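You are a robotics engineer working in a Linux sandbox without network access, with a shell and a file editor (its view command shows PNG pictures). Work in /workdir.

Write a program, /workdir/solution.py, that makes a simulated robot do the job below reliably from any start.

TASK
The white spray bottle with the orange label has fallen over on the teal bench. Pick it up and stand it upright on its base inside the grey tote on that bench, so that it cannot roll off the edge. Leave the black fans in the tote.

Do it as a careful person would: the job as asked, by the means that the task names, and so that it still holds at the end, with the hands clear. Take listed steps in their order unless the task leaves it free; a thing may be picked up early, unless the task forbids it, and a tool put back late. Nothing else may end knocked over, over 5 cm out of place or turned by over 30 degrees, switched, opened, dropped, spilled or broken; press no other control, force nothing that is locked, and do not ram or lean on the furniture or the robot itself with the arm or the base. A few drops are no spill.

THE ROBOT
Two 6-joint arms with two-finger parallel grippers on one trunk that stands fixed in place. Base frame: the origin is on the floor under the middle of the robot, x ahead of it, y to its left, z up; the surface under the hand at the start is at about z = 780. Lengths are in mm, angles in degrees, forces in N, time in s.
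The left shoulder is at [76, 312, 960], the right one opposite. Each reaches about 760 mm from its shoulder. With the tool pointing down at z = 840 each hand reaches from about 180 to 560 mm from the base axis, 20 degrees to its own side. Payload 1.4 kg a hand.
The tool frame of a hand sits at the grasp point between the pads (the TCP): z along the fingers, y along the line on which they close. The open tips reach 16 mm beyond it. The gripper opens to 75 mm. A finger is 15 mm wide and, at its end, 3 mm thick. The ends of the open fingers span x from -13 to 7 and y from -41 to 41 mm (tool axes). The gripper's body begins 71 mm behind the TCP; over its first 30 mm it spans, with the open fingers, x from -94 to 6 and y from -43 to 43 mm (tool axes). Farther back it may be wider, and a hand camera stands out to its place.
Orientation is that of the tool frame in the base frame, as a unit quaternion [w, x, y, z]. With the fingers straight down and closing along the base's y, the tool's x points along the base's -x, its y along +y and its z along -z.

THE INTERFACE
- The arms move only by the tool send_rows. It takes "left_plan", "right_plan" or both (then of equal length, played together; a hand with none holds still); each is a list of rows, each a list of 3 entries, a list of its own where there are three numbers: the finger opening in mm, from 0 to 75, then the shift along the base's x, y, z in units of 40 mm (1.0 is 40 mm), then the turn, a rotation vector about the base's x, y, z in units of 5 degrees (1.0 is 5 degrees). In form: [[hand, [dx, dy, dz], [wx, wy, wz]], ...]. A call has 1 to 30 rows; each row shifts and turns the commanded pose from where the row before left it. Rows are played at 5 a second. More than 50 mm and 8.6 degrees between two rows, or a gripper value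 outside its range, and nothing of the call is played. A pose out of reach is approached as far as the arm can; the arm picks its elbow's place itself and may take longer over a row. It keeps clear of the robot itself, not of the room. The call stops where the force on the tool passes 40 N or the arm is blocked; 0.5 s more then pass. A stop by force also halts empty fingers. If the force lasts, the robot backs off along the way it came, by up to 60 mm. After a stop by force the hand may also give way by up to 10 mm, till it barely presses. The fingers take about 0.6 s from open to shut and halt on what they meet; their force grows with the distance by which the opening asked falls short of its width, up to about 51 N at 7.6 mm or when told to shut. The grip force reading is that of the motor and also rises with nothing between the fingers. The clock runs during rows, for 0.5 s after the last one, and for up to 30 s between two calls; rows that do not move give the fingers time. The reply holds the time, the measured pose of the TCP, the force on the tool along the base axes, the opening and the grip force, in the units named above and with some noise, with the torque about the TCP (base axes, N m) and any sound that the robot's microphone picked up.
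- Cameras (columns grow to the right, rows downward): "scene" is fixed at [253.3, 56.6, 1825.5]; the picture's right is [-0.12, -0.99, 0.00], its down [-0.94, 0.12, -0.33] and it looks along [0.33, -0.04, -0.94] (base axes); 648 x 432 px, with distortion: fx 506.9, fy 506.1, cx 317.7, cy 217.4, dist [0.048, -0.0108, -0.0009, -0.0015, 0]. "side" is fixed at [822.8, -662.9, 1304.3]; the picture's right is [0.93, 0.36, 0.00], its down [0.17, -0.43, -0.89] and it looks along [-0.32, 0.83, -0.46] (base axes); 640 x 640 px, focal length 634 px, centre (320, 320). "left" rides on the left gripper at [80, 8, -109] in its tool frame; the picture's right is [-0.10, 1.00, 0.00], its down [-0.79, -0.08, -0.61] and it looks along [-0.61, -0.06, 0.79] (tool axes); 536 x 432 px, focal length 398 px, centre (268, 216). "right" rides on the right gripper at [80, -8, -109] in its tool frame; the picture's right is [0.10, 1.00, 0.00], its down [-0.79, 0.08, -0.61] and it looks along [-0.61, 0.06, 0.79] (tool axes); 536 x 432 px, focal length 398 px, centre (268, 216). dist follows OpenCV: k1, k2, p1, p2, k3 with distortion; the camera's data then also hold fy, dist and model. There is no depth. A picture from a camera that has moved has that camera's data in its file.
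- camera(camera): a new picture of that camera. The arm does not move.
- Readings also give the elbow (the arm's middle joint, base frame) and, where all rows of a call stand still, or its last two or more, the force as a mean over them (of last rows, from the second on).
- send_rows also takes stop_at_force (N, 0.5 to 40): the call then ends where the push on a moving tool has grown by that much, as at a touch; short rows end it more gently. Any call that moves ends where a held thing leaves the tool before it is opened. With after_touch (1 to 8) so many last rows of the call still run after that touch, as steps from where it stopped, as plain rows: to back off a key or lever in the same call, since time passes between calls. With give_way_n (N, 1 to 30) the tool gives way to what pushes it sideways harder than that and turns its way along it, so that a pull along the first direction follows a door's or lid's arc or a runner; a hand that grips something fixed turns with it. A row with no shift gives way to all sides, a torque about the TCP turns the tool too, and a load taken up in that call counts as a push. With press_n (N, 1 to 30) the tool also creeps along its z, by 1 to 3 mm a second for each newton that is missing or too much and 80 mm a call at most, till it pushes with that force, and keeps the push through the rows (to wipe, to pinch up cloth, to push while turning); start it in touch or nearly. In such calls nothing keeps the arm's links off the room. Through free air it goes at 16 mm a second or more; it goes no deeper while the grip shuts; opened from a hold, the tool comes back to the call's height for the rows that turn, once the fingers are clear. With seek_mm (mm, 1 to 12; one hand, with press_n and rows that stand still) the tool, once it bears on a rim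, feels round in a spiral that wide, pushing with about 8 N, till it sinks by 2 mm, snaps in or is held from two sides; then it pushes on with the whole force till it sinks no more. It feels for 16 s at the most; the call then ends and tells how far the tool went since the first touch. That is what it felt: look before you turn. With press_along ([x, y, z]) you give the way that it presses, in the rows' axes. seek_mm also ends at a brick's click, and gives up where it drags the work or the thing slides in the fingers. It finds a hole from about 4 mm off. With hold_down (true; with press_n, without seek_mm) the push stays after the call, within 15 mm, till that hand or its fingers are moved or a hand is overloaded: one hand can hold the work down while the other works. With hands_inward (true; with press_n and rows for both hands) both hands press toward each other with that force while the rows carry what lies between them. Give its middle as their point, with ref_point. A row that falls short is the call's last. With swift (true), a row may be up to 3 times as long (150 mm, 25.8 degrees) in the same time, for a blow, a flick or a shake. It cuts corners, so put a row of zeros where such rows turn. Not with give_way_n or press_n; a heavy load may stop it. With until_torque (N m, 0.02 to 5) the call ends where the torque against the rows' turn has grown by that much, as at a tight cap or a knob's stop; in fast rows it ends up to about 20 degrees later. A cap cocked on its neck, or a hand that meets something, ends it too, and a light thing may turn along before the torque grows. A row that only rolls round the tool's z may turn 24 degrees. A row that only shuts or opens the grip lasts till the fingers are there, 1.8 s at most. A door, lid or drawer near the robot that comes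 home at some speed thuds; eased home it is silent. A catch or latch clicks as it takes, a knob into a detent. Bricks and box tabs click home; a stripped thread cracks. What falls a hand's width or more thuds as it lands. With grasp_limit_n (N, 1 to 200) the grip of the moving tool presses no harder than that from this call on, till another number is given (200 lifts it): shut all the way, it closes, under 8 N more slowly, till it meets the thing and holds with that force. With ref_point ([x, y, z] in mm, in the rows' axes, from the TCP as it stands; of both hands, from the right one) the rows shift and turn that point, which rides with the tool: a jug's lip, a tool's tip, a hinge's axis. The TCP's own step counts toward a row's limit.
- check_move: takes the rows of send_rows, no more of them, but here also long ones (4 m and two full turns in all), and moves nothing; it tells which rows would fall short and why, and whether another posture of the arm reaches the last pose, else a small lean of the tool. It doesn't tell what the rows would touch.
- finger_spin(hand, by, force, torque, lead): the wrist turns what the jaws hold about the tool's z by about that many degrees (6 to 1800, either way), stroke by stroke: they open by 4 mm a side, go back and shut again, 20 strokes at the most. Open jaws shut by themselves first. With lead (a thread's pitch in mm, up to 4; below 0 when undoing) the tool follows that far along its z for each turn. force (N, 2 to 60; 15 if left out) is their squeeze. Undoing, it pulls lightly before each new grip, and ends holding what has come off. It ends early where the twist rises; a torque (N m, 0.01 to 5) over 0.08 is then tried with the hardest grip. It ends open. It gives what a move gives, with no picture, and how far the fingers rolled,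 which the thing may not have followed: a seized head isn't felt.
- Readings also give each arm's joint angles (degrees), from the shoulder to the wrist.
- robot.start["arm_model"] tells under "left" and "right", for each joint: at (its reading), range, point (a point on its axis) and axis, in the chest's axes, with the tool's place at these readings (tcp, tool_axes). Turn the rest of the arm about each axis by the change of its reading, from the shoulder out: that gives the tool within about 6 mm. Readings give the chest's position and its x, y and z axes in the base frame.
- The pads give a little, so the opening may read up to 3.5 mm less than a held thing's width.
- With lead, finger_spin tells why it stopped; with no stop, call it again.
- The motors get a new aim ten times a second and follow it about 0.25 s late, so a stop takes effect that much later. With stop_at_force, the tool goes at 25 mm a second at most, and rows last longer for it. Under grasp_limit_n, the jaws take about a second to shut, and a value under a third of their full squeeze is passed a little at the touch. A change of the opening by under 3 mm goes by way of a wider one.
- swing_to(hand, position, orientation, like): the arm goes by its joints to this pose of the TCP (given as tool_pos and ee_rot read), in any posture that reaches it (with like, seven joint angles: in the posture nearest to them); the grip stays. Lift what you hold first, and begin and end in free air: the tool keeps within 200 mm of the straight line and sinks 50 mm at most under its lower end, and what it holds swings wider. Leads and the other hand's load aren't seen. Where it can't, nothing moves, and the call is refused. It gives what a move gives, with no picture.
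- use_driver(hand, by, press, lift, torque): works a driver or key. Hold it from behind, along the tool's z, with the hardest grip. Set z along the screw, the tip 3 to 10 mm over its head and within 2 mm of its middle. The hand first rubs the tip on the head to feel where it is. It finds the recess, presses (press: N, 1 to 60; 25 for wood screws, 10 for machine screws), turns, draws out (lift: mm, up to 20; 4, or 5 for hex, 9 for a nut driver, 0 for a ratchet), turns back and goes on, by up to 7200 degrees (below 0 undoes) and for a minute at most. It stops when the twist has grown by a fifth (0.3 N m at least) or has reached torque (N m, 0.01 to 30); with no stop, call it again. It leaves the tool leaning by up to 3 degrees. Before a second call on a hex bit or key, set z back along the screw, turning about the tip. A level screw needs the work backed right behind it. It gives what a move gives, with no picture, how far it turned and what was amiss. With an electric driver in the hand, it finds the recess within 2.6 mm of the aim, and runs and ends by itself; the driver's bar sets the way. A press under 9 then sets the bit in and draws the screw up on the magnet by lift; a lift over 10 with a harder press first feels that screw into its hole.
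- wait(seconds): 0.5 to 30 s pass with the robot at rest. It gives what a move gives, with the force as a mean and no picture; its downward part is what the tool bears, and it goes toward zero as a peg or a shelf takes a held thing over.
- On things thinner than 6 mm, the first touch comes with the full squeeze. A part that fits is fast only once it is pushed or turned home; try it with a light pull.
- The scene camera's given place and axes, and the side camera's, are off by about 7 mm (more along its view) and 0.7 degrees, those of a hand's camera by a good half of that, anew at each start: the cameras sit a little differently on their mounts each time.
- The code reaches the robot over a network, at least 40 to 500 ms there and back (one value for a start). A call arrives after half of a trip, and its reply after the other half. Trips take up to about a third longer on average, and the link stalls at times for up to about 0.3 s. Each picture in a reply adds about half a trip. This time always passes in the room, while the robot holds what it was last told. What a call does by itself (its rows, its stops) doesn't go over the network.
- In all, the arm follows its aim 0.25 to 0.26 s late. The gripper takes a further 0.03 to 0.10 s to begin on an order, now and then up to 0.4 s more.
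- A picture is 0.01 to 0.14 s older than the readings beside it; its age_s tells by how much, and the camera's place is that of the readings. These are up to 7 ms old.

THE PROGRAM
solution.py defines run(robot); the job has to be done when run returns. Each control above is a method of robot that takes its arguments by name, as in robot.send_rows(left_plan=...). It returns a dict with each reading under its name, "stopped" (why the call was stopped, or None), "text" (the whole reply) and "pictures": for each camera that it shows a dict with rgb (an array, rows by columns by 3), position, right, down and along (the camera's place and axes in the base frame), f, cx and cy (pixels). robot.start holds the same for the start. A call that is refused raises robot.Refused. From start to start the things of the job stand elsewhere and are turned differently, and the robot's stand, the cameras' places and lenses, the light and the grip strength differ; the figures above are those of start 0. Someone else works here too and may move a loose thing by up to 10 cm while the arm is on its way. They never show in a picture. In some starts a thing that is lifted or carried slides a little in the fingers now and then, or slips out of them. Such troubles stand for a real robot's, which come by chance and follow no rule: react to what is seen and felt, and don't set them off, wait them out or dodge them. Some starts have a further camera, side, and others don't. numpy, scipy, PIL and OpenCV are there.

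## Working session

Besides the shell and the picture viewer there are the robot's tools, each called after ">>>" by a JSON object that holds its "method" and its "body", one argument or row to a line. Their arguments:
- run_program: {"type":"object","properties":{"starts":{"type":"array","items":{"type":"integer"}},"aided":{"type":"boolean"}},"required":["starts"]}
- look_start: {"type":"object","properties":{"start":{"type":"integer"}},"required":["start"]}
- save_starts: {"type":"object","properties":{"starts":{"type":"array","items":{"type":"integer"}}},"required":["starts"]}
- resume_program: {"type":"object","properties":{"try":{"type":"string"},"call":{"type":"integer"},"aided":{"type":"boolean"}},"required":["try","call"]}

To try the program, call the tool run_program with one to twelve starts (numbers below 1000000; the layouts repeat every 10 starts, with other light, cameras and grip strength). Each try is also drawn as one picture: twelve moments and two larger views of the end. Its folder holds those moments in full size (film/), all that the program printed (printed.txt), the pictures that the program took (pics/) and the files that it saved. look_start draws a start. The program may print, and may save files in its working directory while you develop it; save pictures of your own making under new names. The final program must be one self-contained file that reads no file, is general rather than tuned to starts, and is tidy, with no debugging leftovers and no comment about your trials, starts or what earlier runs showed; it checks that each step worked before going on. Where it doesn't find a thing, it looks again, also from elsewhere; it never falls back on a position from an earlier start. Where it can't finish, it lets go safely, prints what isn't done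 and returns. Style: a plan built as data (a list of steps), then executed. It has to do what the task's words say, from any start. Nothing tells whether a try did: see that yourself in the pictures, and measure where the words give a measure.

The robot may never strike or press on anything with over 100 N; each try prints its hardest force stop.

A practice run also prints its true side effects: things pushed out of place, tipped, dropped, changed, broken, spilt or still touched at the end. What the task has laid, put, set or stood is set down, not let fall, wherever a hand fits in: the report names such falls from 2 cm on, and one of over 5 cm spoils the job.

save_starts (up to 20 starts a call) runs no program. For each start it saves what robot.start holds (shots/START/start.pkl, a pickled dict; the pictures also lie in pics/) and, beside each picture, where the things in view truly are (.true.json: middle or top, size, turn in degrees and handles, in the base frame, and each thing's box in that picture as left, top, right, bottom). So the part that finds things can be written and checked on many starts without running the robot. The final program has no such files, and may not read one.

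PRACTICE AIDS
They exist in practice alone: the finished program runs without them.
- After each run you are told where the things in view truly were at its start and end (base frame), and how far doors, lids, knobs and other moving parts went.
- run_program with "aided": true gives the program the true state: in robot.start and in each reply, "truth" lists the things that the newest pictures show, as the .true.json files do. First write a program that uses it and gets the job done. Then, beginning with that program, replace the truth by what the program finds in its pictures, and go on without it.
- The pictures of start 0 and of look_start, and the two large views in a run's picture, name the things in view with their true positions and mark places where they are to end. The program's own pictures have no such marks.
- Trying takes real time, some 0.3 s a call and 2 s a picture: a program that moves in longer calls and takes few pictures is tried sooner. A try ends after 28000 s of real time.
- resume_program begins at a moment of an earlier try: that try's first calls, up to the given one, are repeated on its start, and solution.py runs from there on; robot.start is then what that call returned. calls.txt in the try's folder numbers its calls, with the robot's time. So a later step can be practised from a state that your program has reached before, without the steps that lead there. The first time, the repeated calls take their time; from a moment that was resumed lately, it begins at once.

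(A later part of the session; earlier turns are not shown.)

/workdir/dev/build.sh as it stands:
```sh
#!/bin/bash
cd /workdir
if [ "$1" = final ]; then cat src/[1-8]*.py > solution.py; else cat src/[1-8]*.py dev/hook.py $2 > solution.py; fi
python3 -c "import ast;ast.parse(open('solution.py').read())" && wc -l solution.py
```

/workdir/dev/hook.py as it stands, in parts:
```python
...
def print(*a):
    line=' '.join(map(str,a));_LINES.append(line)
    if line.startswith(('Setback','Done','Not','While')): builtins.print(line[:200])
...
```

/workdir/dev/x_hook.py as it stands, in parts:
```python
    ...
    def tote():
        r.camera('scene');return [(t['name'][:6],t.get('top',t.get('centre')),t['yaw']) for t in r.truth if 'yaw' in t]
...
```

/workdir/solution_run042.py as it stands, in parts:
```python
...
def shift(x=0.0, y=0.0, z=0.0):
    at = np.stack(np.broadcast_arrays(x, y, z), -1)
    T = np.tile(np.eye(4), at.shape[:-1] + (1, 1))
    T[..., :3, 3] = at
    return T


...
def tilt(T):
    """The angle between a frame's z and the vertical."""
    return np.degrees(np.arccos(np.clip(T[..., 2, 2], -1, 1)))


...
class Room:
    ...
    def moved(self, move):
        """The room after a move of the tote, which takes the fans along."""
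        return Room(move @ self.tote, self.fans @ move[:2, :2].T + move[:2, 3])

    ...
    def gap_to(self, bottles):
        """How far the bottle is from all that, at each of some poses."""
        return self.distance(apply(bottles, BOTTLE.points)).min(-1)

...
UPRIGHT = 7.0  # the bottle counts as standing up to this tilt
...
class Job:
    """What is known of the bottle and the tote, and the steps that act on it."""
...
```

```bash
cd /workdir && grep -n -i -E "JUST_OFF|twist|slip|haste|pause|sleep|wait" src/*.py; ls; ls dev; for d in src_v1 src_v2 src_v3 src_v4 src_v5; do echo == $d; grep -n -i -E "JUST_OFF|twist|slip|haste" $d/*.py | head -20; done
```

```text
src/50_planning.py:4:JUST_OFF = 25.0  # how high the bottle is lifted at first
src/50_planning.py:40:        def gap(solids, spacing, backs, slips=(0,)):
src/50_planning.py:42:            return np.min([BOTTLE.distance(shift(z=slip), apply(self.grasp(ANGLES, back), points)).min(-1)
src/50_planning.py:43:                           for back in backs for slip in slips], 0)
src/50_planning.py:88:    return WEIGHT * np.interp(height, [0, JUST_OFF], [0.6, 1])
src/50_planning.py:146:    on it. It may be twisted first, as a hand that points sideways strains the wrist less."""
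src/50_planning.py:150:    for twist in (0, wrap(aside(spot) - aside(bottle))):
src/50_planning.py:151:        twisted = bottle @ turn(Z, twist)
src/50_planning.py:152:        levels = max(bottle[2, 3], BENCH + JUST_OFF), over[2, 3]
src/50_planning.py:153:        yield np.array([bottle, *(at_level(twisted, level) for level in levels), over, spot])
src/60_arm.py:92:    def pause(self):
src/60_arm.py:93:        self.readings = self.robot.wait(seconds=1)
src/60_arm.py:137:        haste = 2 if weights.max() > WEIGHT / 2 else 1  # under load it is better to hurry than to halt
src/60_arm.py:138:        calls = int(needed / haste / (most - 2)) + 1
src/60_arm.py:157:            (miss,), (twist,) = strides(np.array([self.tool, nearest]))
src/60_arm.py:158:            if max(norm(miss), 2 * norm(twist)) > within:
src/70_job.py:241:        """Takes the bottle's weight while twisting it on the spot, and lifts it to the carrying level."""
src/70_job.py:243:        twisted = turned(self.bottle, rotvec(lifted @ inv(start)), self.bottle[:3, 3])
src/70_job.py:244:        goals = np.array([self.bottle, *between(self.bottle, shift(z=JUST_OFF) @ twisted, 8)])
src/70_job.py:245:        self.move_bottle(goals, GENTLE, borne(np.linspace(0, JUST_OFF, len(goals))), within=10)
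src/70_job.py:246:        self.bring(at_level(twisted, lifted[2, 3]), within=10)
src/70_job.py:369:        self.arm.pause()  # fingers that have lost the bottle need a moment to show it
dev
pics
runs
shots
solution.py
solution_run042.py
src
src_v1
src_v2
src_v3
src_v4
src_v5
start0
T7.npy
a.png
b.png
build.sh
cache.pkl
calls.py
e1.py
e2.py
e3.py
ed.py
exp_common.py
hook.py
kin.py
kin_core.py
lib.py
mont.py
ov.py
summ.py
t1.py
t10.py
t11.py
t12.py
t13.py
t14.py
t15.py
t16.py
t17.py
t18.py
t19.py
t2.py
t3.py
t4.py
t5.py
t6.py
t7.py
t8.py
t9.py
util.py
vis0.py
x1.py
x2.py
x3.py
x_drop.py
x_hook.py
x_noside.py
== src_v1
src_v1/60_arm.py:101:            (miss,), (twist,) = strides(np.array([self.tool, goal]))
src_v1/60_arm.py:102:            if max(norm(miss), 2 * norm(twist)) <= within:
== src_v2
src_v2/50_planning.py:34:        def gap(solids, spacing, backs, slips=(0,)):
src_v2/50_planning.py:36:            return np.min([BOTTLE.distance(shift(z=slip), apply(self.grasp(ANGLES, back), points)).min(-1)
src_v2/50_planning.py:37:                           for back in backs for slip in slips], 0)
src_v2/60_arm.py:120:            (miss,), (twist,) = strides(np.array([self.tool, self.chain.tool(self.chain.solve(goal)[0])]))
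src_v2/60_arm.py:121:            if max(norm(miss), 2 * norm(twist)) > within:
== src_v3
src_v3/50_planning.py:4:JUST_OFF = 25.0  # how high the bottle is lifted at first
src_v3/50_planning.py:35:        def gap(solids, spacing, backs, slips=(0,)):
src_v3/50_planning.py:37:            return np.min([BOTTLE.distance(shift(z=slip), apply(self.grasp(ANGLES, back), points)).min(-1)
src_v3/50_planning.py:38:                           for back in backs for slip in slips], 0)
src_v3/50_planning.py:87:    return WEIGHT * np.interp(height, [0, JUST_OFF], [0.6, 1])
src_v3/50_planning.py:141:    on it. It may be twisted first, as a hand that points sideways strains the wrist less."""
src_v3/50_planning.py:145:    for twist in (0, wrap(aside(spot) - aside(bottle))):
src_v3/50_planning.py:146:        twisted = bottle @ turn(Z, twist)
src_v3/50_planning.py:147:        levels = max(bottle[2, 3], BENCH + JUST_OFF), over[2, 3]
src_v3/50_planning.py:148:        yield np.array([bottle, *(at_level(twisted, level) for level in levels), over, spot])
src_v3/60_arm.py:141:            (miss,), (twist,) = strides(np.array([self.tool, nearest]))
src_v3/60_arm.py:142:            if max(norm(miss), 2 * norm(twist)) > within:
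src_v3/70_job.py:232:        """Takes the bottle's weight while twisting it on the spot, and lifts it to the carrying level."""
src_v3/70_job.py:234:        twisted = turned(self.bottle, rotvec(lifted @ inv(start)), self.bottle[:3, 3])
src_v3/70_job.py:235:        goals = np.array([self.bottle, *between(self.bottle, shift(z=JUST_OFF) @ twisted, 8)])
src_v3/70_job.py:236:        self.move_bottle(goals, GENTLE, borne(np.linspace(0, JUST_OFF, len(goals))), within=10)
src_v3/70_job.py:237:        self.bring(at_level(twisted, lifted[2, 3]), within=10)
== src_v4
src_v4/50_planning.py:4:JUST_OFF = 25.0  # how high the bottle is lifted at first
src_v4/50_planning.py:37:        def gap(solids, spacing, backs, slips=(0,)):
src_v4/50_planning.py:39:            return np.min([BOTTLE.distance(shift(z=slip), apply(self.grasp(ANGLES, back), points)).min(-1)
src_v4/50_planning.py:40:                           for back in backs for slip in slips], 0)
src_v4/50_planning.py:85:    return WEIGHT * np.interp(height, [0, JUST_OFF], [0.6, 1])
src_v4/50_planning.py:143:    on it. It may be twisted first, as a hand that points sideways strains the wrist less."""
src_v4/50_planning.py:147:    for twist in (0, wrap(aside(spot) - aside(bottle))):
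src_v4/50_planning.py:148:        twisted = bottle @ turn(Z, twist)
src_v4/50_planning.py:149:        levels = max(bottle[2, 3], BENCH + JUST_OFF), over[2, 3]
src_v4/50_planning.py:150:        yield np.array([bottle, *(at_level(twisted, level) for level in levels), over, spot])
src_v4/60_arm.py:142:            (miss,), (twist,) = strides(np.array([self.tool, nearest]))
src_v4/60_arm.py:143:            if max(norm(miss), 2 * norm(twist)) > within:
src_v4/70_job.py:232:        """Takes the bottle's weight while twisting it on the spot, and lifts it to the carrying level."""
src_v4/70_job.py:234:        twisted = turned(self.bottle, rotvec(lifted @ inv(start)), self.bottle[:3, 3])
src_v4/70_job.py:235:        goals = np.array([self.bottle, *between(self.bottle, shift(z=JUST_OFF) @ twisted, 8)])
src_v4/70_job.py:236:        self.move_bottle(goals, GENTLE, borne(np.linspace(0, JUST_OFF, len(goals))), within=10)
src_v4/70_job.py:237:        self.bring(at_level(twisted, lifted[2, 3]), within=10)
== src_v5
src_v5/50_planning.py:4:JUST_OFF = 25.0  # how high the bottle is lifted at first
src_v5/50_planning.py:38:        def gap(solids, spacing, backs, slips=(0,)):
src_v5/50_planning.py:40:            return np.min([BOTTLE.distance(shift(z=slip), apply(self.grasp(ANGLES, back), points)).min(-1)
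src_v5/50_planning.py:41:                           for back in backs for slip in slips], 0)
src_v5/50_planning.py:86:    return WEIGHT * np.interp(height, [0, JUST_OFF], [0.6, 1])
src_v5/50_planning.py:144:    on it. It may be twisted first, as a hand that points sideways strains the wrist less."""
src_v5/50_planning.py:148:    for twist in (0, wrap(aside(spot) - aside(bottle))):
src_v5/50_planning.py:149:        twisted = bottle @ turn(Z, twist)
src_v5/50_planning.py:150:        levels = max(bottle[2, 3], BENCH + JUST_OFF), over[2, 3]
src_v5/50_planning.py:151:        yield np.array([bottle, *(at_level(twisted, level) for level in levels), over, spot])
src_v5/60_arm.py:148:            (miss,), (twist,) = strides(np.array([self.tool, nearest]))
src_v5/60_arm.py:149:            if max(norm(miss), 2 * norm(twist)) > within:
src_v5/70_job.py:239:        """Takes the bottle's weight while twisting it on the spot, and lifts it to the carrying level."""
src_v5/70_job.py:241:        twisted = turned(self.bottle, rotvec(lifted @ inv(start)), self.bottle[:3, 3])
src_v5/70_job.py:242:        goals = np.array([self.bottle, *between(self.bottle, shift(z=JUST_OFF) @ twisted, 8)])
src_v5/70_job.py:243:        self.move_bottle(goals, GENTLE, borne(np.linspace(0, JUST_OFF, len(goals))), within=10)
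src_v5/70_job.py:244:        self.bring(at_level(twisted, lifted[2, 3]), within=10)
```

```bash
cd /workdir && cat src/50_planning.py
```

```text
# ------------------------------------------------------------------ planning

STANDOFF = 110.0  # how far from the grasp the hand's straight approach begins
JUST_OFF = 25.0  # how high the bottle is lifted at first
ANGLES = np.arange(40, 321, 2.5)
MOST_SAG = 9.2  # how far a joint may yield to the bottle's weight
WALL_OPENING = 58.0
WALL_PINCH = np.array([-58, TOTE_OUTER[1] - 8, RIM - 17])  # where the tote's left wall is pinched
SWING = 480.0  # how far from a pulled wall the point lies about which the tote turns
OVERTRAVEL = 18.0  # how much farther the soft arm is sent than the tote is to be pushed
DRAW_COST = 1.0  # for drawing the tote nearer and pushing it back afterwards
DRAGS = ((0, 1), (35, 0.4), (70, 0.4), (75, 0.75), (105, 0.4))  # how far, and in what part of the way up
TUCKED = (-10.0, 80.0, 70.0, 90.0, 0.0)  # all joints but the first, with the hand high and near


@dataclass(eq=False)
class Pinch:
    """A place for the pads. They close along the y of `seat`, a pose in the
    bottle's frame, and the hand can be set at any angle about that line:
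    90 or 270 is square to the bottle, 180 from over its head."""
    seat: np.ndarray
    width: float
    opening: float
    pad: tuple  # where the seat lies in the tool frame
    cost: float

    def grasp(self, angle, back=0.0):
        """The tool's pose in the bottle's frame, at the grasp or some way back from it."""
        way = turn(Y, np.clip(angle, 90, 270))
        return self.seat @ way @ shift(z=-back) @ inv(way) @ turn(Y, angle) @ inv(shift(*self.pad))

    def lookout(self, angle):
        """The tool's pose for the first look, from which its camera sees the seat."""
        short = np.clip(angle, 90, 270) - angle
        return self.grasp(angle + 0.45 * short) @ shift(z=-STANDOFF - 1.5 * np.abs(short))

    @cached_property
    def leeway(self):
        """For each of ANGLES, the room that the bottle leaves to the hand."""
        def gap(solids, spacing, backs, slips=(0,)):
            points = cloud(solids, spacing)
            return np.min([BOTTLE.distance(shift(z=slip), apply(self.grasp(ANGLES, back), points)).min(-1)
                           for back in backs for slip in slips], 0)

        body = gap(PALM[:1] + camera_solids(1) + camera_solids(-1), 12, (0, 40))
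        fingers = gap(finger_solids(self.opening), 9, (0, 20, 45))
        pads = gap(finger_solids(self.width + 5), 6, (0,), (0, 4) if self.seat[2, 3] > 240 else (0,))
        return np.where((pads > 0) & (fingers > 0), np.minimum(body, fingers + 8), -np.inf)


def all_pinches():
    """The pads go on the head's flat sides, else round the neck; they would slide off the taper under it."""
    head = [Pinch(shift(-2, 0, z) @ turn(Z, azimuth), 24, OPEN, (-5, 0, 4), cost)
            for z, cost in ((253, 0.0), (249, 0.15)) for azimuth in (0, 180)]
    neck = [Pinch(shift(*NECK) @ turn(Z, azimuth), 29, 50, (0, 0, 2), 0.6) for azimuth in range(0, 360, 15)]
    return head + neck


@dataclass
class Way:
    """A way to move the bottle: its poses, and the hand's angle on it at each."""
    cost: float = np.inf
    chain: Chain = None
    pinch: Pinch = None
    bottles: np.ndarray = None
    angles: np.ndarray = None


def risk(gap):
    """The cost of passing something this closely; the models are a little oversize."""
    return np.where(gap > -4, np.exp(-np.maximum(gap, -4) / 10), np.inf)


def reach_leeway(slack):
    return np.where(slack > 0, slack + 4, -np.inf)


def arm_leeway(chain, tools, gap, room):
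    """For tool poses, the lesser of the arm's slack and its distance from the room."""
    q, slack = chain.solve(tools)
    leeway, reached = reach_leeway(slack), slack > 0
    leeway[reached] = np.minimum(leeway[reached], room.headroom(chain.points(q[reached], gap)).min(-1))
    return leeway


def borne(height):
    """The weight that the arm is to bear when the bottle's base is this far off the bench."""
    return WEIGHT * np.interp(height, [0, JUST_OFF], [0.6, 1])


def load_leeway(chain, bottles, grasp):
    """For poses of the hanging bottle, the lesser of the arm's slack and the strain it has to spare."""
    q, slack = chain.solve(bottles @ grasp)
    leeway, reached = reach_leeway(slack - 8), slack > 8
    sag = np.abs(chain.sag(q[reached], apply(inv(grasp), BALANCE))).max(-1)
    leeway[reached] = np.minimum(leeway[reached], 20 * (MOST_SAG - sag * borne(bottles[reached, 2, 3] - BENCH)))
    return leeway


def approach_leeway(chain, pinch, angles, bottle, room):
    """The same for the straight way of the open hand to or from a grasp."""
    grasps = [pinch.grasp(angles, back) for back in np.linspace(0, STANDOFF, 5)[:-1]] + [pinch.lookout(angles)]
    return arm_leeway(chain, bottle @ np.array(grasps), pinch.opening, room).min(0)


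def stays_clear(bottles, room):
    """Whether the bottle's way keeps off the room, apart from where it began."""
    gaps = room.gap_to(bottles)
    return gaps.min() > min(gaps[0], 10) - 3


def tote_spots(room):
    """Upright poses on the tote's floor, and the cost of each."""
    x, y, yaw = box(*(np.arange(-r, r + 1, 8) for r in TOTE_INNER - 38), range(0, 360, 15)).T
    spots = room.tote @ shift(x, y, TOTE_FLOOR) @ turn(Z, yaw)
    gaps = room.distance(apply(spots, ring(12, 52.5, 29, SQUARENESS, 16))).min(-1)
    return spots[gaps > 8], (3 * risk(gaps) + (x ** 2 + y ** 2) / 250 ** 2)[gaps > 8]


def is_bare(view, points):
    """For each group of points on the bench, whether a picture shows nothing unknown there."""
    return sample((1 - view.teal) * view.unblocked(), view.project(points)).mean(-1) < 0.1


def bench_spots(room, view):
    """Upright poses in front of the robot where a picture shows the bench to be bare."""
    x, y, yaw = box((400, 480), (-140, 0, 140), (-25, 0, 25)).T
    spots = shift(x, y, BENCH) @ turn(Z, yaw)
    round_it = np.vstack([ring(0, radius, radius) for radius in (25, 50, 75)])
    return spots[is_bare(view, apply(spots, round_it)) & (room.gap_to(spots) > 30)]


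def at_level(bottle, z):
    return shift(z=z - bottle[2, 3]) @ bottle


def hovering(chain, spots, level, lean):
    """The bottle over some spots, its head leaning toward the shoulder to spare the arm's reach."""
    heading = bearing(spots[:, :3, 3] - chain.foot)
    leaning = turn(Z, heading) @ turn(Y, -lean) @ turn(Z, bearing(spots[:, :3, 0]) - heading)
    return shift(spots[:, 0, 3], spots[:, 1, 3], level) @ leaning


def carry_stations(chain, bottle, over, spot):
    """Sets of poses for the bottle: at the start, just off the bench, lifted, over the spot and
    on it. It may be twisted first, as a hand that points sideways strains the wrist less."""
    def aside(pose):
        return bearing(pose[:3, 0]) - bearing(pose[:3, 3] - chain.foot)

    for twist in (0, wrap(aside(spot) - aside(bottle))):
        twisted = bottle @ turn(Z, twist)
        levels = max(bottle[2, 3], BENCH + JUST_OFF), over[2, 3]
        yield np.array([bottle, *(at_level(twisted, level) for level in levels), over, spot])


def plan_carry(chain, pinch, angle, grasp, bottle, spots, costs, room):
    """The best way to one of some spots with a given grasp, the tool's pose in the bottle's frame."""
    best = Way()
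    spin = np.abs(wrap(bearing(spots[:, :3, 0]) - bearing(bottle[:3, 0])))
    costs = costs + spin / 600 + norm(spots[:, :3, 3] - bottle[:3, 3]) / 3000
    reach = load_leeway(chain, spots, grasp)
    spots, costs, reach = spots[reach > 0], costs[reach > 0], reach[reach > 0]
    crossing = (room.in_tote(spots[:, :3, 3]) > 0) != (room.in_tote(bottle[:3, 3]) > 0)
    for level, lean, extra in ((TOTE_FLOOR + 45, 0, np.where(crossing, np.inf, 0)), (RIM + 40, 0, 0.02),
                               (RIM + 43, 6, 0.06), (RIM + 45, 10, 0.15), (RIM + 40, 14, 0.45)):
        overs, fixed = hovering(chain, spots, level, lean), costs + extra
        hopes = fixed + risk(np.minimum(reach, load_leeway(chain, overs, grasp)))
        for i in np.argsort(hopes)[:60:5]:
            if hopes[i] >= best.cost:
                break
            leaving = approach_leeway(chain, pinch, angle, spots[i], room)
            for stations in carry_stations(chain, bottle, overs[i], spots[i]):
                bottles = np.concatenate([between(*leg, 5) for leg in itertools.pairwise(stations)])
                cost = fixed[i] + risk(min(arm_leeway(chain, bottles @ grasp, pinch.width, room).min(),
                                           load_leeway(chain, bottles, grasp).min(), leaving))
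                if cost < best.cost and stays_clear(np.concatenate([bottle[None], bottles]), room):
                    best = Way(cost, chain, pinch, stations, np.full(len(stations), angle))
    return best


def plan_transfer(chains, pinches, bottle, spots, costs, room):
    """The best way to take the standing bottle to one of some spots."""
    options = [(pinch.cost + risk(leeway) + abs(angle - 110) / 400, pinch, angle)
               for pinch in pinches for angle, leeway in zip(ANGLES[::4], pinch.leeway[::4])]
    best, least = Way(), costs.min(initial=np.inf)
    for (cost, pinch, angle), chain in itertools.product(sorted(options, key=lambda o: o[0]), chains):
        if cost + least >= best.cost:
            break
        cost += risk(approach_leeway(chain, pinch, angle, bottle, room))
        if cost + least < best.cost:
            way = plan_carry(chain, pinch, angle, pinch.grasp(angle), bottle, spots, costs + cost, room)
            best = way if way.cost < best.cost else best
    return best


def raising(bottle, room, drag, spin, count=16):
    """The bottle's poses as it is tipped up about the edge of its base, drawn a
    little toward its head and swung round the vertical."""
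    rim = apply(bottle, ring(0, 50, 27, SQUARENESS))
    edge = rim[rim[:, 2] < rim[:, 2].min() + 2].mean(0)
    ahead = bottle[:2, 2] / max(norm(bottle[:2, 2]), 1e-6)
    parts = np.linspace(0, 1, count)
    bottles = np.array([shift(*ahead * drag[0] * min(1, part / drag[1]))
                        @ turned(turned(bottle, righting(bottle) * part, edge), UP * spin * part, edge)
                        for part in parts])
    rise = room.floor_under(bottles[-1, :3, 3]) - BOTTLE.lowest(bottles)
    return shift(z=rise - rise[0] * (1 - parts)) @ bottles


def cheapest_columns(costs):
    """The cheapest way down a table's rows that drifts slowly across its columns."""
    jumps = np.abs(np.subtract.outer(*[np.arange(costs.shape[1])] * 2))
    toll = np.where(jumps <= 7, 0.0005 * jumps ** 2, np.inf)
    total, origins = costs[0], []
    for row in costs[1:]:
        origins.append((total + toll).argmin(1))
        total = (total + toll).min(1) + row
    columns = [total.argmin()]
    for origin in reversed(origins):
        columns.insert(0, origin[columns[0]])
    return total.min(), np.array(columns)


def plan_swivel(chain, pinch, bottles, room, limit):
    """The hand's best angle on the bottle at each of its poses, if that can cost under a limit."""
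    def table(leeway):
        costs = (risk(leeway) + risk(pinch.leeway)) / 8
        costs[0] += risk(pinch.leeway)
        return costs

    tools = bottles[:, None] @ pinch.grasp(ANGLES)
    leeway = reach_leeway(chain.solve(tools)[1])
    if cheapest_columns(table(leeway))[0] >= limit:
        return np.inf, None
    usable = np.isfinite(table(leeway))
    leeway[usable] = arm_leeway(chain, tools[usable], pinch.width, room)
    costs = table(leeway)
    for end in (0, -1):
        costs[end, usable[end]] += risk(approach_leeway(chain, pinch, ANGLES[usable[end]], bottles[end], room))
    cost, columns = cheapest_columns(costs)
    return cost, ANGLES[columns]


def plan_raise(chains, pinches, bottle, room):
    """The best way to stand a lying or leaning bottle up about where it is."""
    level = [pinch for pinch in pinches if abs((bottle @ pinch.seat)[2, 1]) < 0.27]
    options = []
    for drag, spin in itertools.product(DRAGS, range(-120, 121, 30)):
        bottles = raising(bottle, room, drag, spin)
        if stays_clear(bottles, room):
            cost = drag[0] * drag[1] / 160 + abs(spin) / 100 + 2 * risk(room.gap_to(bottles[-1]) / 1.5)
            options += [(cost + pinch.cost + abs((bottle @ pinch.seat)[2, 1]), pinch, bottles) for pinch in level]
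    best = Way()
    for (cost, pinch, bottles), chain in itertools.product(sorted(options, key=lambda o: o[0]), chains):
        if cost >= best.cost:
            break
        rest, angles = plan_swivel(chain, pinch, bottles, room, best.cost - cost)
        if cost + rest < best.cost:
            best = Way(cost + rest, chain, pinch, bottles, angles)
    return best


@dataclass
class Shove:
    """A way to slide the tote. The hand gets its bearings from the bottle in it."""
    cost: float = np.inf
    chain: Chain = None
    bottle: np.ndarray = None
    lookout: np.ndarray = None  # the tool's pose for looking at the bottle
    holds: np.ndarray = None  # its poses on the way to the wall, in the tote's frame
    moves: np.ndarray = None  # the poses that the tote then goes through, in that frame as well
    pinched: bool = False


def plan_shove(chains, hold, away, moves, bottle, room):
    """The best way to slide the tote from a given hold on its wall, which is left along `away`."""
    def leeway(chain, tools):
        points = chain.points(chain.solve(tools)[0], WALL_OPENING)
        return np.minimum(arm_leeway(chain, tools, WALL_OPENING, room), BOTTLE.distance(bottle, points).min(-1))

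    holds, neck = shift(*np.outer(away, (1, 0.6, 0.3, 0))) @ hold, apply(bottle, NECK)
    pitch, back = box((20, 30, 40, 55), (140, 180, 220, 260), [0]).T[:2]
    shoves = []
    for chain in chains:
        lookouts = shift(*neck) @ turn(Z, bearing(neck - chain.foot)) @ turn(Y, 90 + pitch) @ shift(z=-back)
        costs = risk(leeway(chain, lookouts) / 2) + (back - 140) / 600 + 0.3 * (pitch > 40)
        slack = chain.solve(room.tote @ moves @ hold)[1]
        cost = costs.min() + risk(min(*leeway(chain, room.tote @ holds[:-1]), *reach_leeway(slack)))
        shoves.append(Shove(cost, chain, bottle, lookouts[costs.argmin()], holds, moves))
    return min(shoves, key=lambda shove: shove.cost)


def plan_pull(chains, side, moves, bottle, room):
    """The best way to slide the tote by a pinch on its left (1) or right (-1) wall."""
    hold = shift(*WALL_PINCH * (1, side, 1)) @ turn(Y, 120)
    return replace(plan_shove(chains, hold, (-20, 0, 80), moves, bottle, room), pinched=True)


def plan_rescue(chains, pinches, bottle, room, view, draws=2):
    """The best first move for a fallen bottle. It is raised, or, if it lies far off in
    the tote, one end of the tote is drawn nearer, so that it swings about the other."""
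    best = plan_raise(chains, pinches, bottle, room)
    if best.cost < 3 + DRAW_COST or not draws or room.in_tote(apply(bottle, BALANCE)) < 0:
        return best
    front = box([-TOTE_OUTER[0] - 20], np.linspace(-1, 1, 20) * TOTE_OUTER[1], [BENCH])
    for side in (1, -1):
        pivot = shift(WALL_PINCH[0], side * (WALL_PINCH[1] - SWING))
        moves = pivot @ turn(Z, side * np.linspace(2, 16, 8)) @ inv(pivot)
        shove = plan_pull(chains, side, moves, bottle, room)
        shove.cost += DRAW_COST
        if shove.cost + 2 < best.cost and is_bare(view, apply(room.tote @ moves, front)).all():
            move = room.tote @ moves[-1] @ inv(room.tote)
            shove.cost += plan_rescue(chains, pinches, move @ bottle, room.moved(move), view, draws - 1).cost
            best = shove if shove.cost < best.cost else best
    return best


def plan_return(chains, bottle, room, home):
    """The next move that takes the tote back to its place; None if it has not far to go. Its near
    wall is pushed at the end that is farther off, and at last it is pulled sideways."""
    back = inv(room.tote) @ home
    ends = shift(-TOTE_OUTER[0] - 16, [-150, 150], RIM - 24)
    to_go = (back @ ends - ends)[:, 0, 3]
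    shoves = []
    if to_go.max() > 28:
        end = ends[to_go.argmax()]
        moves = between(np.eye(4), shift(OVERTRAVEL, -end[1, 3] / 10) @ back, 7)
        for pitch in (14, 35, 55):
            hold = end @ turn(Y, 90 + pitch)
            shoves.append(plan_shove(chains, hold, -75 * hold[:3, 2], moves, bottle, room))
            shoves[-1].cost += pitch / 100
    elif norm(back[:2, 3]) > 36:
        shoves = [plan_pull(chains, side, between(np.eye(4), back, 7), bottle, room) for side in (1, -1)]
    return min(shoves, key=lambda shove: shove.cost, default=None)


def plan_travel(chain, start, goal, gap, distance):
    """The roomiest of a few ways between two postures, as joint angles."""
    def vias(q):
        higher, slack = chain.solve(shift(z=120) @ chain.tool(q))
        tucked = np.array([q[0], *TUCKED])
        return [[], [tucked]] + ([[higher], [higher, tucked]] if slack > 5 else [])

    def cost(way):
        legs = [np.linspace(a, b, int(np.abs(b - a).max() / 3) + 2) for a, b in itertools.pairwise(way)]
        gaps = distance(chain.points(np.concatenate(legs), gap)).min(-1)
        return np.sum(np.exp(-gaps / 20) + 0.004 + 100 * (gaps < min(gaps[0], gaps[-1], 20) - 3))

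    return min((np.array([start, *first, *last[::-1], goal])
                for first, last in itertools.product(vias(start), vias(goal))), key=cost)
```

```bash
cd /workdir && cat dev/hook.py; cat dev/x_noside.py; cat dev/x_drop.py; sed -n '/^class Room/,/^class [A-Z]/p' src/20_things.py | head -90
```

```text
# ======== DEV HOOK ========
import pickle,time as _time
np.set_printoptions(suppress=True,linewidth=220,precision=1)
import builtins
_LINES=[]
def print(*a):
    line=' '.join(map(str,a));_LINES.append(line)
    if line.startswith(('Setback','Done','Not','While')): builtins.print(line[:200])
CALLS=[];LOG=[];MOVES=[];TRUTH_STEPS=True
def _truthT(T):
    b=[t for t in T if t['name']=='spray bottle'];t=[t for t in T if 'trigger' in t['name']]
    if not b: return None
    c=np.array(b[0]['centre'])
    if not t: return c
    t=t[0];y=-np.array(t['axis']);y/=norm(y)
    v=np.array(t['pivot'])-c;v-=y*(v@y);v/=norm(v)
    a=np.arctan2(32,113);z=v*np.cos(a)+np.cross(y,v)*np.sin(a)
    B=np.eye(4);B[:3,:3]=np.column_stack([np.cross(y,z),y,z]);B[:3,3]=c-135*z+3.5*B[:3,0];return B
def _d(B): return 'None' if B is None else f"{B[:3,3].round()} up {(B[:3,2]*57.3).round()} yaw {bearing(B[:3,0]):.0f}"
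class _Spy:
    def __init__(s,r): s._r=r;s.start=r.start;s.Refused=r.Refused;s.truth=None
    def __getattr__(s,k): return getattr(s._r,k)
    def send_rows(s,**k):
        r=s._r.send_rows(**k);CALLS.append((k,{a:b for a,b in r.items() if a not in('pictures','truth')},getattr(s,'qc',None)));return r
    def camera(s,camera):
        r=s._r.camera(camera=camera);s.truth=r.get('truth');return r
def _cmp(j,B):
    T=_truthT(j.robot.truth or [])
    if T is None or B is None: return ''
    if T.ndim==1: return f" | mid err {(apply(B,[-3.5,0,135])-T).round()}"
    return f" | err head {(apply(B,[0,0,248])-apply(T,[0,0,248])).round()} base {(B-T)[:3,3].round()} rot {rotvec(B@inv(T))} true tilt {tilt(T):.1f}"
_view=Job.view
def view(j,camera):
    v=_view(j,camera)
    LOG.append(dict(camera=camera,picture=v.lens,eye=v.eye.copy(),axes=v.axes.copy(),blockers=list(v.blockers),guess=j.bottle,truth=j.robot.truth,step=j._step if hasattr(j,'_step') else '',
        seat=j.seat if j.arm else None,tool=j.arm.tool if j.arm else None,gap=j.arm.gap if j.arm else None,room=None if j.room is None else (j.room.tote,j.room.fans)))
    return v
Job.view=view
_refind=refind_bottle
def refind_bottle(v,g,anchor,span,loose):
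    B,a=_refind(v,g,anchor,span,loose);LOG[-1].update(fit=B,share=a,span=span,loose=loose)
    H=inv(B)@JOB.arm.tool
    print(f"     sight a={a:.2f} moved {(apply(B,anchor)-apply(g,anchor))} {rotvec(B@inv(g))} tcp_b {H[:3,3]} z_b {(H[:3,2]*57.3)}{_cmp(JOB,B)}");return B,a
Job_init=Job.__init__
def init(j,r):
    global JOB;JOB=j;Job_init(j,r)
    if len(j.fixed)<2: builtins.print('NO SIDE CAMERA')
Job.__init__=init
def _wrap(name):
    f=getattr(Job,name)
    def g(j,*a,**k):
        t=_time.time()
        if name in STEPS: j._step=name
        out=f(j,*a,**k)
        if name=='look_for_both': print(f"   look {out} {j.overview} tote {None if j.room is None else (j.room.tote[:2,3].round(),round(float(bearing(j.room.tote[:3,0])),1),j.room.fans.round().tolist())} bottle {_d(j.bottle)}{_cmp(j,j.bottle)} {_time.time()-t:.0f}s")
        elif name=='observe':
            LOG[-1].update(fit=j.bottle)
            print(f"     observe {_d(j.bottle)} skew {j.arm.skew[3:]} offs {[o.round().tolist() for o in j.offsets.values()]} fans {len(j.room.fans)} tote {j.room.tote[:2,3].round()}{_cmp(j,j.bottle)}")
        elif name=='plan' and not out: pass
        elif name=='plan' and j.shove: print(f"   shove {j.shove.cost:.2f} pinched {j.shove.pinched} hold {j.shove.holds[-1][:3,3]} move {j.shove.moves[-1][:2,3]} {bearing(j.shove.moves[-1][:3,0]):.1f} {_time.time()-t:.0f}s")
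        elif name in('plan','choose_spot'):
            w=j.way;print(f"   way {w.cost:.2f} {w.chain.hand} seat {w.pinch.seat[:3,3]} az {bearing(w.pinch.seat[:3,0]):.0f} ang {w.angles[0]}->{w.angles[-1]} end {_d(w.bottles[-1])} top {w.bottles[:,2,3].max():.0f} lean {tilt(w.bottles[-2:][0]):.0f} {_time.time()-t:.0f}s")
        elif name=='close_in': print(f"     skew {j.arm.skew[3:]} offs {[o.round().tolist() for o in j.offsets.values()]} miss {(j.arm.tool-j.grasp_poses(0)[0])[:3,3]}")
        return out
    setattr(Job,name,g)
STEPS=['survey','go_to','locate','check_unmoved','close_in','pinch','lift','carry_over','lower','tip_up','steady','release','withdraw','go_to_wall','meet_wall','slide_tote','leave_wall']
for _n in ['look_for_both','observe','plan','choose_spot']+STEPS:
    if hasattr(Job,_n): _wrap(_n)
_follow=Arm.follow
def follow(a,path,pace,weights=0.0):
    try: _follow(a,path,pace,weights)
    finally:
        G=a.chain.tool(path[-1]);w=np.broadcast_to(weights,len(path))[-1]
        print(f"     move {a.hand[0]} t={a.readings['t']} n={len(path)} w={w:.1f} at {a.tool[:3,3].round()} err {(a.tool-G)[:3,3]} {rotvec(a.tool@inv(G))} dq {a.q-path[-1]} gap {a.gap}"+(f" model {a.yielded[1:5]} q {a.q.round()} lag {(path[-1]-a.skew-a.qc)[1:5]}" if w else ''))
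Arm.follow=follow
_send0=Arm.send
def send(a,shifts,turns,**k):
    if not hasattr(a,'cmd'): a.cmd=a.read_pose
    for s,t in zip(shifts,turns): a.cmd=shift(*s)@turned(a.cmd,t,a.cmd[:3,3])
    a.robot.qc=a.qc=a.chain.solve(a.cmd)[0]
    try: _send0(a,shifts,turns,**k)
    finally:
        if a.readings['stopped']: a.cmd=a.read_pose
Arm.send=send
Arm.lag=lambda a:(a.q-a.skew-a.chain.solve(a.cmd)[0])[:5]
def _wlag(a):
    q=a.q-a.skew;T=a.chain.tool(q);N=a.chain.tool(q+0.01*np.eye(6))
    J=np.hstack([(N[:,:3,3]-T[:3,3])/np.radians(0.01)/1000,rotvec(N@inv(T))/0.01])
    return (GIVE*(J@np.r_[a.readings[a.hand+'_wrist_force'],a.readings[a.hand+'_ft_torque']]))[:5]
Arm.wlag=_wlag
_fingers=Arm.fingers
def fingers(a,*p,**k):
    try: _fingers(a,*p,**k)
    finally: print(f"     fingers {p} gap {a.gap} force {a.readings[a.hand+'_grasp_force']} at {a.tool[:3,3].round()}")
Arm.fingers=fingers
_run=run
def run(robot):
    try: _run(_Spy(robot))
    finally:
        pickle.dump(LOG,open('log.pkl','wb'));pickle.dump(CALLS,open('calls.pkl','wb'));open('dev.txt','w').write('\n'.join(_LINES)+'\n')

_i2=Job.__init__
def init2(j,r):
    _i2(j,r);j.fixed=['scene']
Job.__init__=init2

_lower=Job.lower;DROPPED=[]
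def lower(j):
    if not DROPPED:
        DROPPED.append(1);rng=np.random.default_rng()
        over,spot=j.way.bottles[-2:]
        part=rng.uniform(0,0.5);goal=between(over,spot,100)[int(part*100)]
        try: j.arm.through(np.concatenate([between(j.bottle,over,4),goal[None]])@j.grasp,(24,5),WEIGHT)
        except Setback: pass
        v=rng.normal(0,0.12,3)*[1,1,0]
        j.robot.send_rows(**{j.arm.hand+'_plan':[[0,v.tolist(),[0,0,0]]]*2+[[34,v.tolist(),[0,0,0]]]*3})
        j.arm.aim=None;j.arm.fingers(0);j.arm.trail=[(j.arm.q,0.0)];j.bottle=goal
        raise Setback(f'FORCED DROP {part:.2f}')
    _lower(j)
Job.lower=lower
class Room:
    """What stands on the bench besides the bottle."""
    tote: np.ndarray
    fans: np.ndarray

    def moved(self, move):
        """The room after a move of the tote, which takes the fans along."""
        return Room(move @ self.tote, self.fans @ move[:2, :2].T + move[:2, 3])

    def in_tote(self, points):
        """How far inside the tote's walls points are, seen from above."""
        return -outside_box(apply(inv(self.tote), points)[..., :2], TOTE_INNER)

    def floor_under(self, point):
        return TOTE_FLOOR if self.in_tote(point) > 0 else BENCH

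    def distance(self, points):
        """How far points are from the tote's walls, the fans and the robot's stand."""
        flat = apply(inv(self.tote), points)[..., :2]
        wall = np.maximum(outside_box(flat, TOTE_OUTER), -outside_box(flat, TOTE_INNER))
        gap = beyond(wall, points[..., 2] - RIM)
        for fan in self.fans:
            across = norm(points[..., :2] - fan) - FAN_RADIUS
            gap = np.minimum(gap, beyond(across, points[..., 2] - FAN_TOP))
        return np.minimum(gap, outside_box(points - STAND.mean(0), np.ptp(STAND, axis=0) / 2))

    def headroom(self, points):
        """The same, with the bench counted in."""
        return np.minimum(self.distance(points), points[..., 2] - BENCH)

    def gap_to(self, bottles):
        """How far the bottle is from all that, at each of some poses."""
        return self.distance(apply(bottles, BOTTLE.points)).min(-1)

    def walls(self):
        (x0, y0), (x1, y1) = TOTE_OUTER - RIM_WIDTH, TOTE_OUTER
        spans = [((s * x0, s * x1), (-y1, y1)) for s in (-1, 1)]
        spans += [((-x1, x1), (s * y0, s * y1)) for s in (-1, 1)]
        return [apply(self.tote, box(xs, ys, (BENCH, RIM))) for xs, ys in spans]
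```

```bash
cd /workdir && cat > dev/x_shift.py <<'E'

# belief shifts: stand in for a thing that was moved after it was seen
_rng=np.random.default_rng();MODE=int(_rng.integers(4));FIRED=[];SKIP=[]
def _step():
    a=_rng.uniform(0,2*np.pi);return shift(*(_rng.uniform(35,100)*np.array([np.cos(a),np.sin(a)])))
def _say(what,m): FIRED.append(1);builtins.print(f'SHIFT mode {MODE} {what} by {m[:2,3].round()}')
def _shift_tote(j):
    for _ in range(50):
        m=_step();r=j.room.moved(m)
        if r.gap_to(j.bottle)>10 and r.tote[0,3]<790: j.room=r;_say('tote',m);return
_plan=Job.plan
def plan(j):
    if not FIRED and MODE in(0,1):
        for _ in range(50):
            m=_step();b=m@j.bottle
            if j.room.gap_to(b)>10: j.bottle=b;_say('bottle',m);SKIP.extend([1]*MODE);break
    if not FIRED and MODE==2 and tilt(j.bottle)<UPRIGHT: _shift_tote(j);SKIP.append(1)
    return _plan(j)
Job.plan=plan
_cu=Job.check_unmoved
def cu(j):
    if SKIP: SKIP.pop();return
    _cu(j)
Job.check_unmoved=cu
_cs=Job.choose_spot
def cs(j):
    if not FIRED and MODE==3: _shift_tote(j)
    _cs(j)
Job.choose_spot=cs
E
dev/build.sh dev dev/x_shift.py
```

```text
1823 solution.py
```

>>> {"method": "run_program", "body": {
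  "starts": [400,401,402,403,404,405,406,410,411,412,413,414],
  "aided": true
}}

```text
start 400: the program ran to its end; ended at 117 s after 42 calls; force stops 0; side effects: none; picture: runs/044_start400/film.png
truly, at the start (base frame, mm): spray bottle middle [512.0, 100.0, 915.0], turned 0.0 degrees; grey fan tote 3 top [763.0, 0.0, 784.0], turned 0.0 degrees; spare fan middle [820.0, 2.0, 793.0], turned 45.0 degrees; spray bottle trigger middle [476.0, 100.0, 1005.0], turned to -0.0 degrees (shut 0.0, open 20.0)
truly, at the end (base frame, mm): spray bottle middle [708.0, 93.0, 919.0], turned 28.0 degrees; grey fan tote 3 top [763.0, 0.0, 784.0], turned 0.0 degrees; spare fan middle [820.0, 2.0, 793.0], turned 45.0 degrees
truly, parts that move: spray bottle trigger turns from 0 (shut) to 20 (open) degrees: -0 at the start, -0 to -0 on the way, -0 at the end
SHIFT mode 3 tote by [-18. -40.]
Done: the bottle stands upright in the tote.

start 401: the program ran to its end; ended at 755 s after 221 calls; force stops 0; side effects: none; picture: runs/044_start401/film.png
truly, at the start (base frame, mm): spray bottle middle [340.0, 204.0, 833.0], turned -78.0 degrees; grey fan tote 3 top [730.0, 43.0, 784.0], turned 0.0 degrees; spare fan middle [787.0, 45.0, 793.0], turned 45.0 degrees; spray bottle trigger middle [249.0, 207.0, 799.0], turned to -0.0 degrees (shut 0.0, open 20.0)
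truly, at the end (base frame, mm): spray bottle middle [655.0, 57.0, 919.0], turned 105.0 degrees; grey fan tote 3 top [730.0, 43.0, 784.0], turned 0.0 degrees; spare fan middle [787.0, 45.0, 793.0], turned 45.0 degrees
truly, parts that move: spray bottle trigger turns from 0 (shut) to 20 (open) degrees: -0 at the start, -0 to -0 on the way, -0 at the end
SHIFT mode 3 tote by [ 32. -87.]
Setback: the move was stopped in row 9 (left hand): the arm was blocked; the commanded pose is now the measured one
Setback: the move was stopped in row 10 (left hand): the held thing left the tool; the commanded pose is now the measured one
While backing off: the way is out of the arm's reach
Setback: the move was stopped in row 30 (right hand): the arm was blocked; the commanded pose is now the measured one
Setback: the move was stopped in row 18 (right hand): the arm was blocked; the commanded pose is now the measured one
Setback: the move was stopped in row 16 (right hand): the held thing left the tool; the commanded pose is now the measured one
Setback: the move was stopped in row 17 (right hand): the arm was blocked; the commanded pose is now the measured one
Setback: the move was stopped in row 30 (right hand): the arm was blocked; the commanded pose is now the measured one
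While backing off: the move was stopped in row 30 (right hand): the arm was blocked; the commanded pose is now the measured one
Done: the bottle stands upright in the tote.

start 402: the program ran to its end; ended at 93 s after 38 calls; force stops 0; side effects: none; picture: runs/044_start402/film.png
truly, at the start (base frame, mm): spray bottle middle [512.0, 150.0, 915.0], turned 0.0 degrees; grey fan tote 3 top [745.0, 50.0, 784.0], turned 0.0 degrees; spare fan middle [802.0, 52.0, 793.0], turned 45.0 degrees; spray bottle trigger middle [476.0, 150.0, 1005.0], turned to -0.0 degrees (shut 0.0, open 20.0)
truly, at the end (base frame, mm): spray bottle middle [693.0, 150.0, 919.0], turned -59.0 degrees; grey fan tote 3 top [745.0, 50.0, 784.0], turned 0.0 degrees; spare fan middle [802.0, 52.0, 793.0], turned 45.0 degrees
truly, parts that move: spray bottle trigger turns from 0 (shut) to 20 (open) degrees: -0 at the start, -0 to -0 on the way, -0 at the end
SHIFT mode 2 tote by [ 42. -33.]
Done: the bottle stands upright in the tote.

start 403: the program ran to its end; ended at 146 s after 59 calls; force stops 0; side effects: none; picture: runs/044_start403/film.png
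truly, at the start (base frame, mm): spray bottle middle [562.0, 200.0, 915.0], turned 0.0 degrees; grey fan tote 3 top [730.0, -56.0, 784.0], turned 0.0 degrees; spare fan middle [787.0, -54.0, 793.0], turned 45.0 degrees; spray bottle trigger middle [526.0, 200.0, 1005.0], turned to -0.0 degrees (shut 0.0, open 20.0); grey fan tote 3 middle [730.0, -56.0, 840.0], turned 90.0 degrees; spare fan middle [801.0, -179.0, 793.0], turned 26.0 degrees
truly, at the end (base frame, mm): spray bottle middle [649.0, 16.0, 919.0], turned -75.0 degrees; grey fan tote 3 top [730.0, -56.0, 784.0], turned 0.0 degrees; spare fan middle [787.0, -54.0, 793.0], turned 45.0 degrees
truly, parts that move: spray bottle trigger turns from 0 (shut) to 20 (open) degrees: -0 at the start, -0 to -0 on the way, -0 at the end
Setback: the move was stopped in row 21 (left hand): the held thing left the tool; the commanded pose is now the measured one
SHIFT mode 3 tote by [-19.  79.]
Done: the bottle stands upright in the tote.

start 404: the program ran to its end; ended at 189 s after 65 calls; force stops 0; side effects: none; picture: runs/044_start404/film.png
truly, at the start (base frame, mm): spray bottle middle [352.0, 197.0, 833.0], turned -77.0 degrees; grey fan tote 3 top [730.0, 264.0, 784.0], turned 0.0 degrees; spare fan middle [787.0, 266.0, 793.0], turned 45.0 degrees; spray bottle trigger middle [261.0, 200.0, 799.0], turned to -0.0 degrees (shut 0.0, open 20.0)
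truly, at the end (base frame, mm): spray bottle middle [681.0, 214.0, 919.0], turned -59.0 degrees; grey fan tote 3 top [730.0, 264.0, 784.0], turned 0.0 degrees; spare fan middle [787.0, 266.0, 793.0], turned 45.0 degrees; spray bottle trigger middle [662.0, 245.0, 1009.0], turned to -0.0 degrees (shut 0.0, open 20.0)
truly, parts that move: spray bottle trigger turns from 0 (shut) to 20 (open) degrees: -0 at the start, -0 to -0 on the way, -0 at the end
SHIFT mode 0 bottle by [-15. -72.]
Setback: the bottle is no longer where it was
Done: the bottle stands upright in the tote.

start 405: the program ran to its end; ended at 158 s after 45 calls; force stops 0; side effects: none; picture: runs/044_start405/film.png
truly, at the start (base frame, mm): spray bottle middle [612.0, 150.0, 915.0], turned 0.0 degrees; grey fan tote 3 top [780.0, -114.0, 784.0], turned 0.0 degrees; spare fan middle [837.0, -112.0, 793.0], turned 45.0 degrees; spray bottle trigger middle [576.0, 150.0, 1005.0], turned to -0.0 degrees (shut 0.0, open 20.0)
truly, at the end (base frame, mm): spray bottle middle [706.0, 10.0, 919.0], turned 14.0 degrees; grey fan tote 3 top [780.0, -114.0, 784.0], turned 0.0 degrees; spare fan middle [837.0, -112.0, 793.0], turned 45.0 degrees
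truly, parts that move: spray bottle trigger turns from 0 (shut) to 20 (open) degrees: -0 at the start, -0 to -0 on the way, -0 at the end
SHIFT mode 0 bottle by [-69.  28.]
Setback: the bottle is no longer where it was
Done: the bottle stands upright in the tote.

start 406: the program ran to its end; ended at 192 s after 59 calls; force stops 0; side effects: none; picture: runs/044_start406/film.png
truly, at the start (base frame, mm): spray bottle middle [397.0, 199.0, 833.0], turned -77.0 degrees; grey fan tote 3 top [780.0, 153.0, 784.0], turned 0.0 degrees; spare fan middle [837.0, 155.0, 793.0], turned 45.0 degrees; spray bottle trigger middle [305.0, 202.0, 799.0], turned to -0.0 degrees (shut 0.0, open 20.0)
truly, at the end (base frame, mm): spray bottle middle [709.0, 164.0, 919.0], turned -60.0 degrees; grey fan tote 3 top [780.0, 153.0, 784.0], turned 0.0 degrees; spare fan middle [837.0, 155.0, 793.0], turned 45.0 degrees
truly, parts that move: spray bottle trigger turns from 0 (shut) to 20 (open) degrees: -0 at the start, -0 to -0 on the way, -0 at the end
SHIFT mode 0 bottle by [-42.  -3.]
Setback: the bottle is no longer where it was
Done: the bottle stands upright in the tote.

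start 410: the program ran to its end; ended at 100 s after 39 calls; force stops 0; side effects: none; picture: runs/044_start410/film.png
truly, at the start (base frame, mm): spray bottle middle [512.0, 100.0, 915.0], turned 0.0 degrees; grey fan tote 3 top [763.0, 0.0, 784.0], turned 0.0 degrees; spare fan middle [820.0, 2.0, 793.0], turned 45.0 degrees; spray bottle trigger middle [476.0, 100.0, 1005.0], turned to -0.0 degrees (shut 0.0, open 20.0)
truly, at the end (base frame, mm): spray bottle middle [712.0, 116.0, 919.0], turned 29.0 degrees; grey fan tote 3 top [763.0, 0.0, 784.0], turned 0.0 degrees; spare fan middle [820.0, 2.0, 793.0], turned 45.0 degrees
truly, parts that move: spray bottle trigger turns from 0 (shut) to 20 (open) degrees: -0 at the start, -0 to -0 on the way, -0 at the end
SHIFT mode 3 tote by [-64. -14.]
Done: the bottle stands upright in the tote.

start 411: the program ran to its end; ended at 805 s after 195 calls; force stops 0; side effects: spray was dropped, not set down; picture: runs/044_start411/film.png
truly, at the start (base frame, mm): spray bottle middle [340.0, 204.0, 833.0], turned -78.0 degrees; grey fan tote 3 top [730.0, 43.0, 784.0], turned 0.0 degrees; spare fan middle [787.0, 45.0, 793.0], turned 45.0 degrees; spray bottle trigger middle [249.0, 207.0, 799.0], turned to -0.0 degrees (shut 0.0, open 20.0)
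truly, at the end (base frame, mm): spray bottle middle [692.0, 69.0, 811.0], turned 176.0 degrees; grey fan tote 3 top [744.0, 46.0, 784.0], turned -1.0 degrees; spare fan middle [799.0, 27.0, 793.0], turned 48.0 degrees
truly, parts that move: spray bottle trigger turns from 0 (shut) to 20 (open) degrees: -0 at the start, -0 to -0 on the way, -0 at the end
SHIFT mode 3 tote by [-63. -25.]
Setback: the move was stopped in row 20 (left hand): the held thing left the tool; the commanded pose is now the measured one
Setback: the hand's camera does not show the bottle where it should be
Setback: the hand's camera does not show the bottle where it should be
Setback: the hand's camera does not show the bottle where it should be
Setback: the hand's camera does not show the bottle where it should be
Setback: the hand's camera does not show the bottle where it should be
Setback: the hand's camera does not show the bottle where it should be
Setback: the hand's camera does not show the bottle where it should be
Setback: the hand's camera does not show the bottle where it should be
Setback: the hand's camera does not show the bottle where it should be
Setback: the hand's camera does not show the bottle where it should be
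Setback: the hand's camera does not show the bottle where it should be
Setback: the hand's camera does not show the bottle where it should be
Setback: the hand's camera does not show the bottle where it should be
Setback: the hand's camera does not show the bottle where it should be
Setback: the hand's camera does not show the bottle where it should be
Not done: the bottle was not seen to stand upright in the tote.

start 412: the program ran to its end; ended at 302 s after 106 calls; force stops 0; side effects: none; picture: runs/044_start412/film.png
truly, at the start (base frame, mm): spray bottle middle [512.0, 150.0, 915.0], turned 0.0 degrees; grey fan tote 3 top [745.0, 50.0, 784.0], turned 0.0 degrees; spare fan middle [802.0, 52.0, 793.0], turned 45.0 degrees; spray bottle trigger middle [476.0, 150.0, 1005.0], turned to -0.0 degrees (shut 0.0, open 20.0)
truly, at the end (base frame, mm): spray bottle middle [695.0, 147.0, 919.0], turned -60.0 degrees; grey fan tote 3 top [745.0, 50.0, 784.0], turned 0.0 degrees; spare fan middle [802.0, 52.0, 793.0], turned 45.0 degrees
truly, parts that move: spray bottle trigger turns from 0 (shut) to 20 (open) degrees: -0 at the start, -0 to -0 on the way, -0 at the end
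SHIFT mode 1 bottle by [-36.  37.]
Setback: the bottle has moved
Setback: the move was stopped in row 26 (left hand): the held thing left the tool; the commanded pose is now the measured one
Setback: the move was stopped in row 14 (left hand): the held thing left the tool; the commanded pose is now the measured one
Setback: the move was stopped in row 16 (left hand): the held thing left the tool; the commanded pose is now the measured one
Done: the bottle stands upright in the tote.

start 413: the program ran to its end; ended at 100 s after 34 calls; force stops 0; side effects: none; picture: runs/044_start413/film.png
truly, at the start (base frame, mm): spray bottle middle [562.0, 200.0, 915.0], turned 0.0 degrees; grey fan tote 3 top [730.0, -56.0, 784.0], turned 0.0 degrees; spare fan middle [787.0, -54.0, 793.0], turned 45.0 degrees; spray bottle trigger middle [526.0, 200.0, 1005.0], turned to -0.0 degrees (shut 0.0, open 20.0); grey fan tote 3 middle [730.0, -56.0, 840.0], turned 90.0 degrees; spare fan middle [801.0, -179.0, 793.0], turned 26.0 degrees
truly, at the end (base frame, mm): spray bottle middle [659.0, 20.0, 919.0], turned -75.0 degrees; grey fan tote 3 top [730.0, -56.0, 784.0], turned 0.0 degrees; spare fan middle [787.0, -54.0, 793.0], turned 45.0 degrees
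truly, parts that move: spray bottle trigger turns from 0 (shut) to 20 (open) degrees: -0 at the start, -0 to -0 on the way, -0 at the end
SHIFT mode 2 tote by [-15. -70.]
Done: the bottle stands upright in the tote.

start 414: the program ran to its end; ended at 193 s after 59 calls; force stops 0; side effects: none; picture: runs/044_start414/film.png
truly, at the start (base frame, mm): spray bottle middle [352.0, 197.0, 833.0], turned -77.0 degrees; grey fan tote 3 top [730.0, 264.0, 784.0], turned 0.0 degrees; spare fan middle [787.0, 266.0, 793.0], turned 45.0 degrees; spray bottle trigger middle [261.0, 200.0, 799.0], turned to -0.0 degrees (shut 0.0, open 20.0)
truly, at the end (base frame, mm): spray bottle middle [683.0, 301.0, 919.0], turned 45.0 degrees; grey fan tote 3 top [730.0, 264.0, 784.0], turned 0.0 degrees; spare fan middle [787.0, 266.0, 793.0], turned 45.0 degrees; spray bottle trigger middle [658.0, 275.0, 1009.0], turned to -0.0 degrees (shut 0.0, open 20.0)
truly, parts that move: spray bottle trigger turns from 0 (shut) to 20 (open) degrees: -0 at the start, -0 to -0 on the way, -0 at the end
SHIFT mode 0 bottle by [ 8. 65.]
Setback: the bottle is no longer where it was
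Done: the bottle stands upright in the tote.
```

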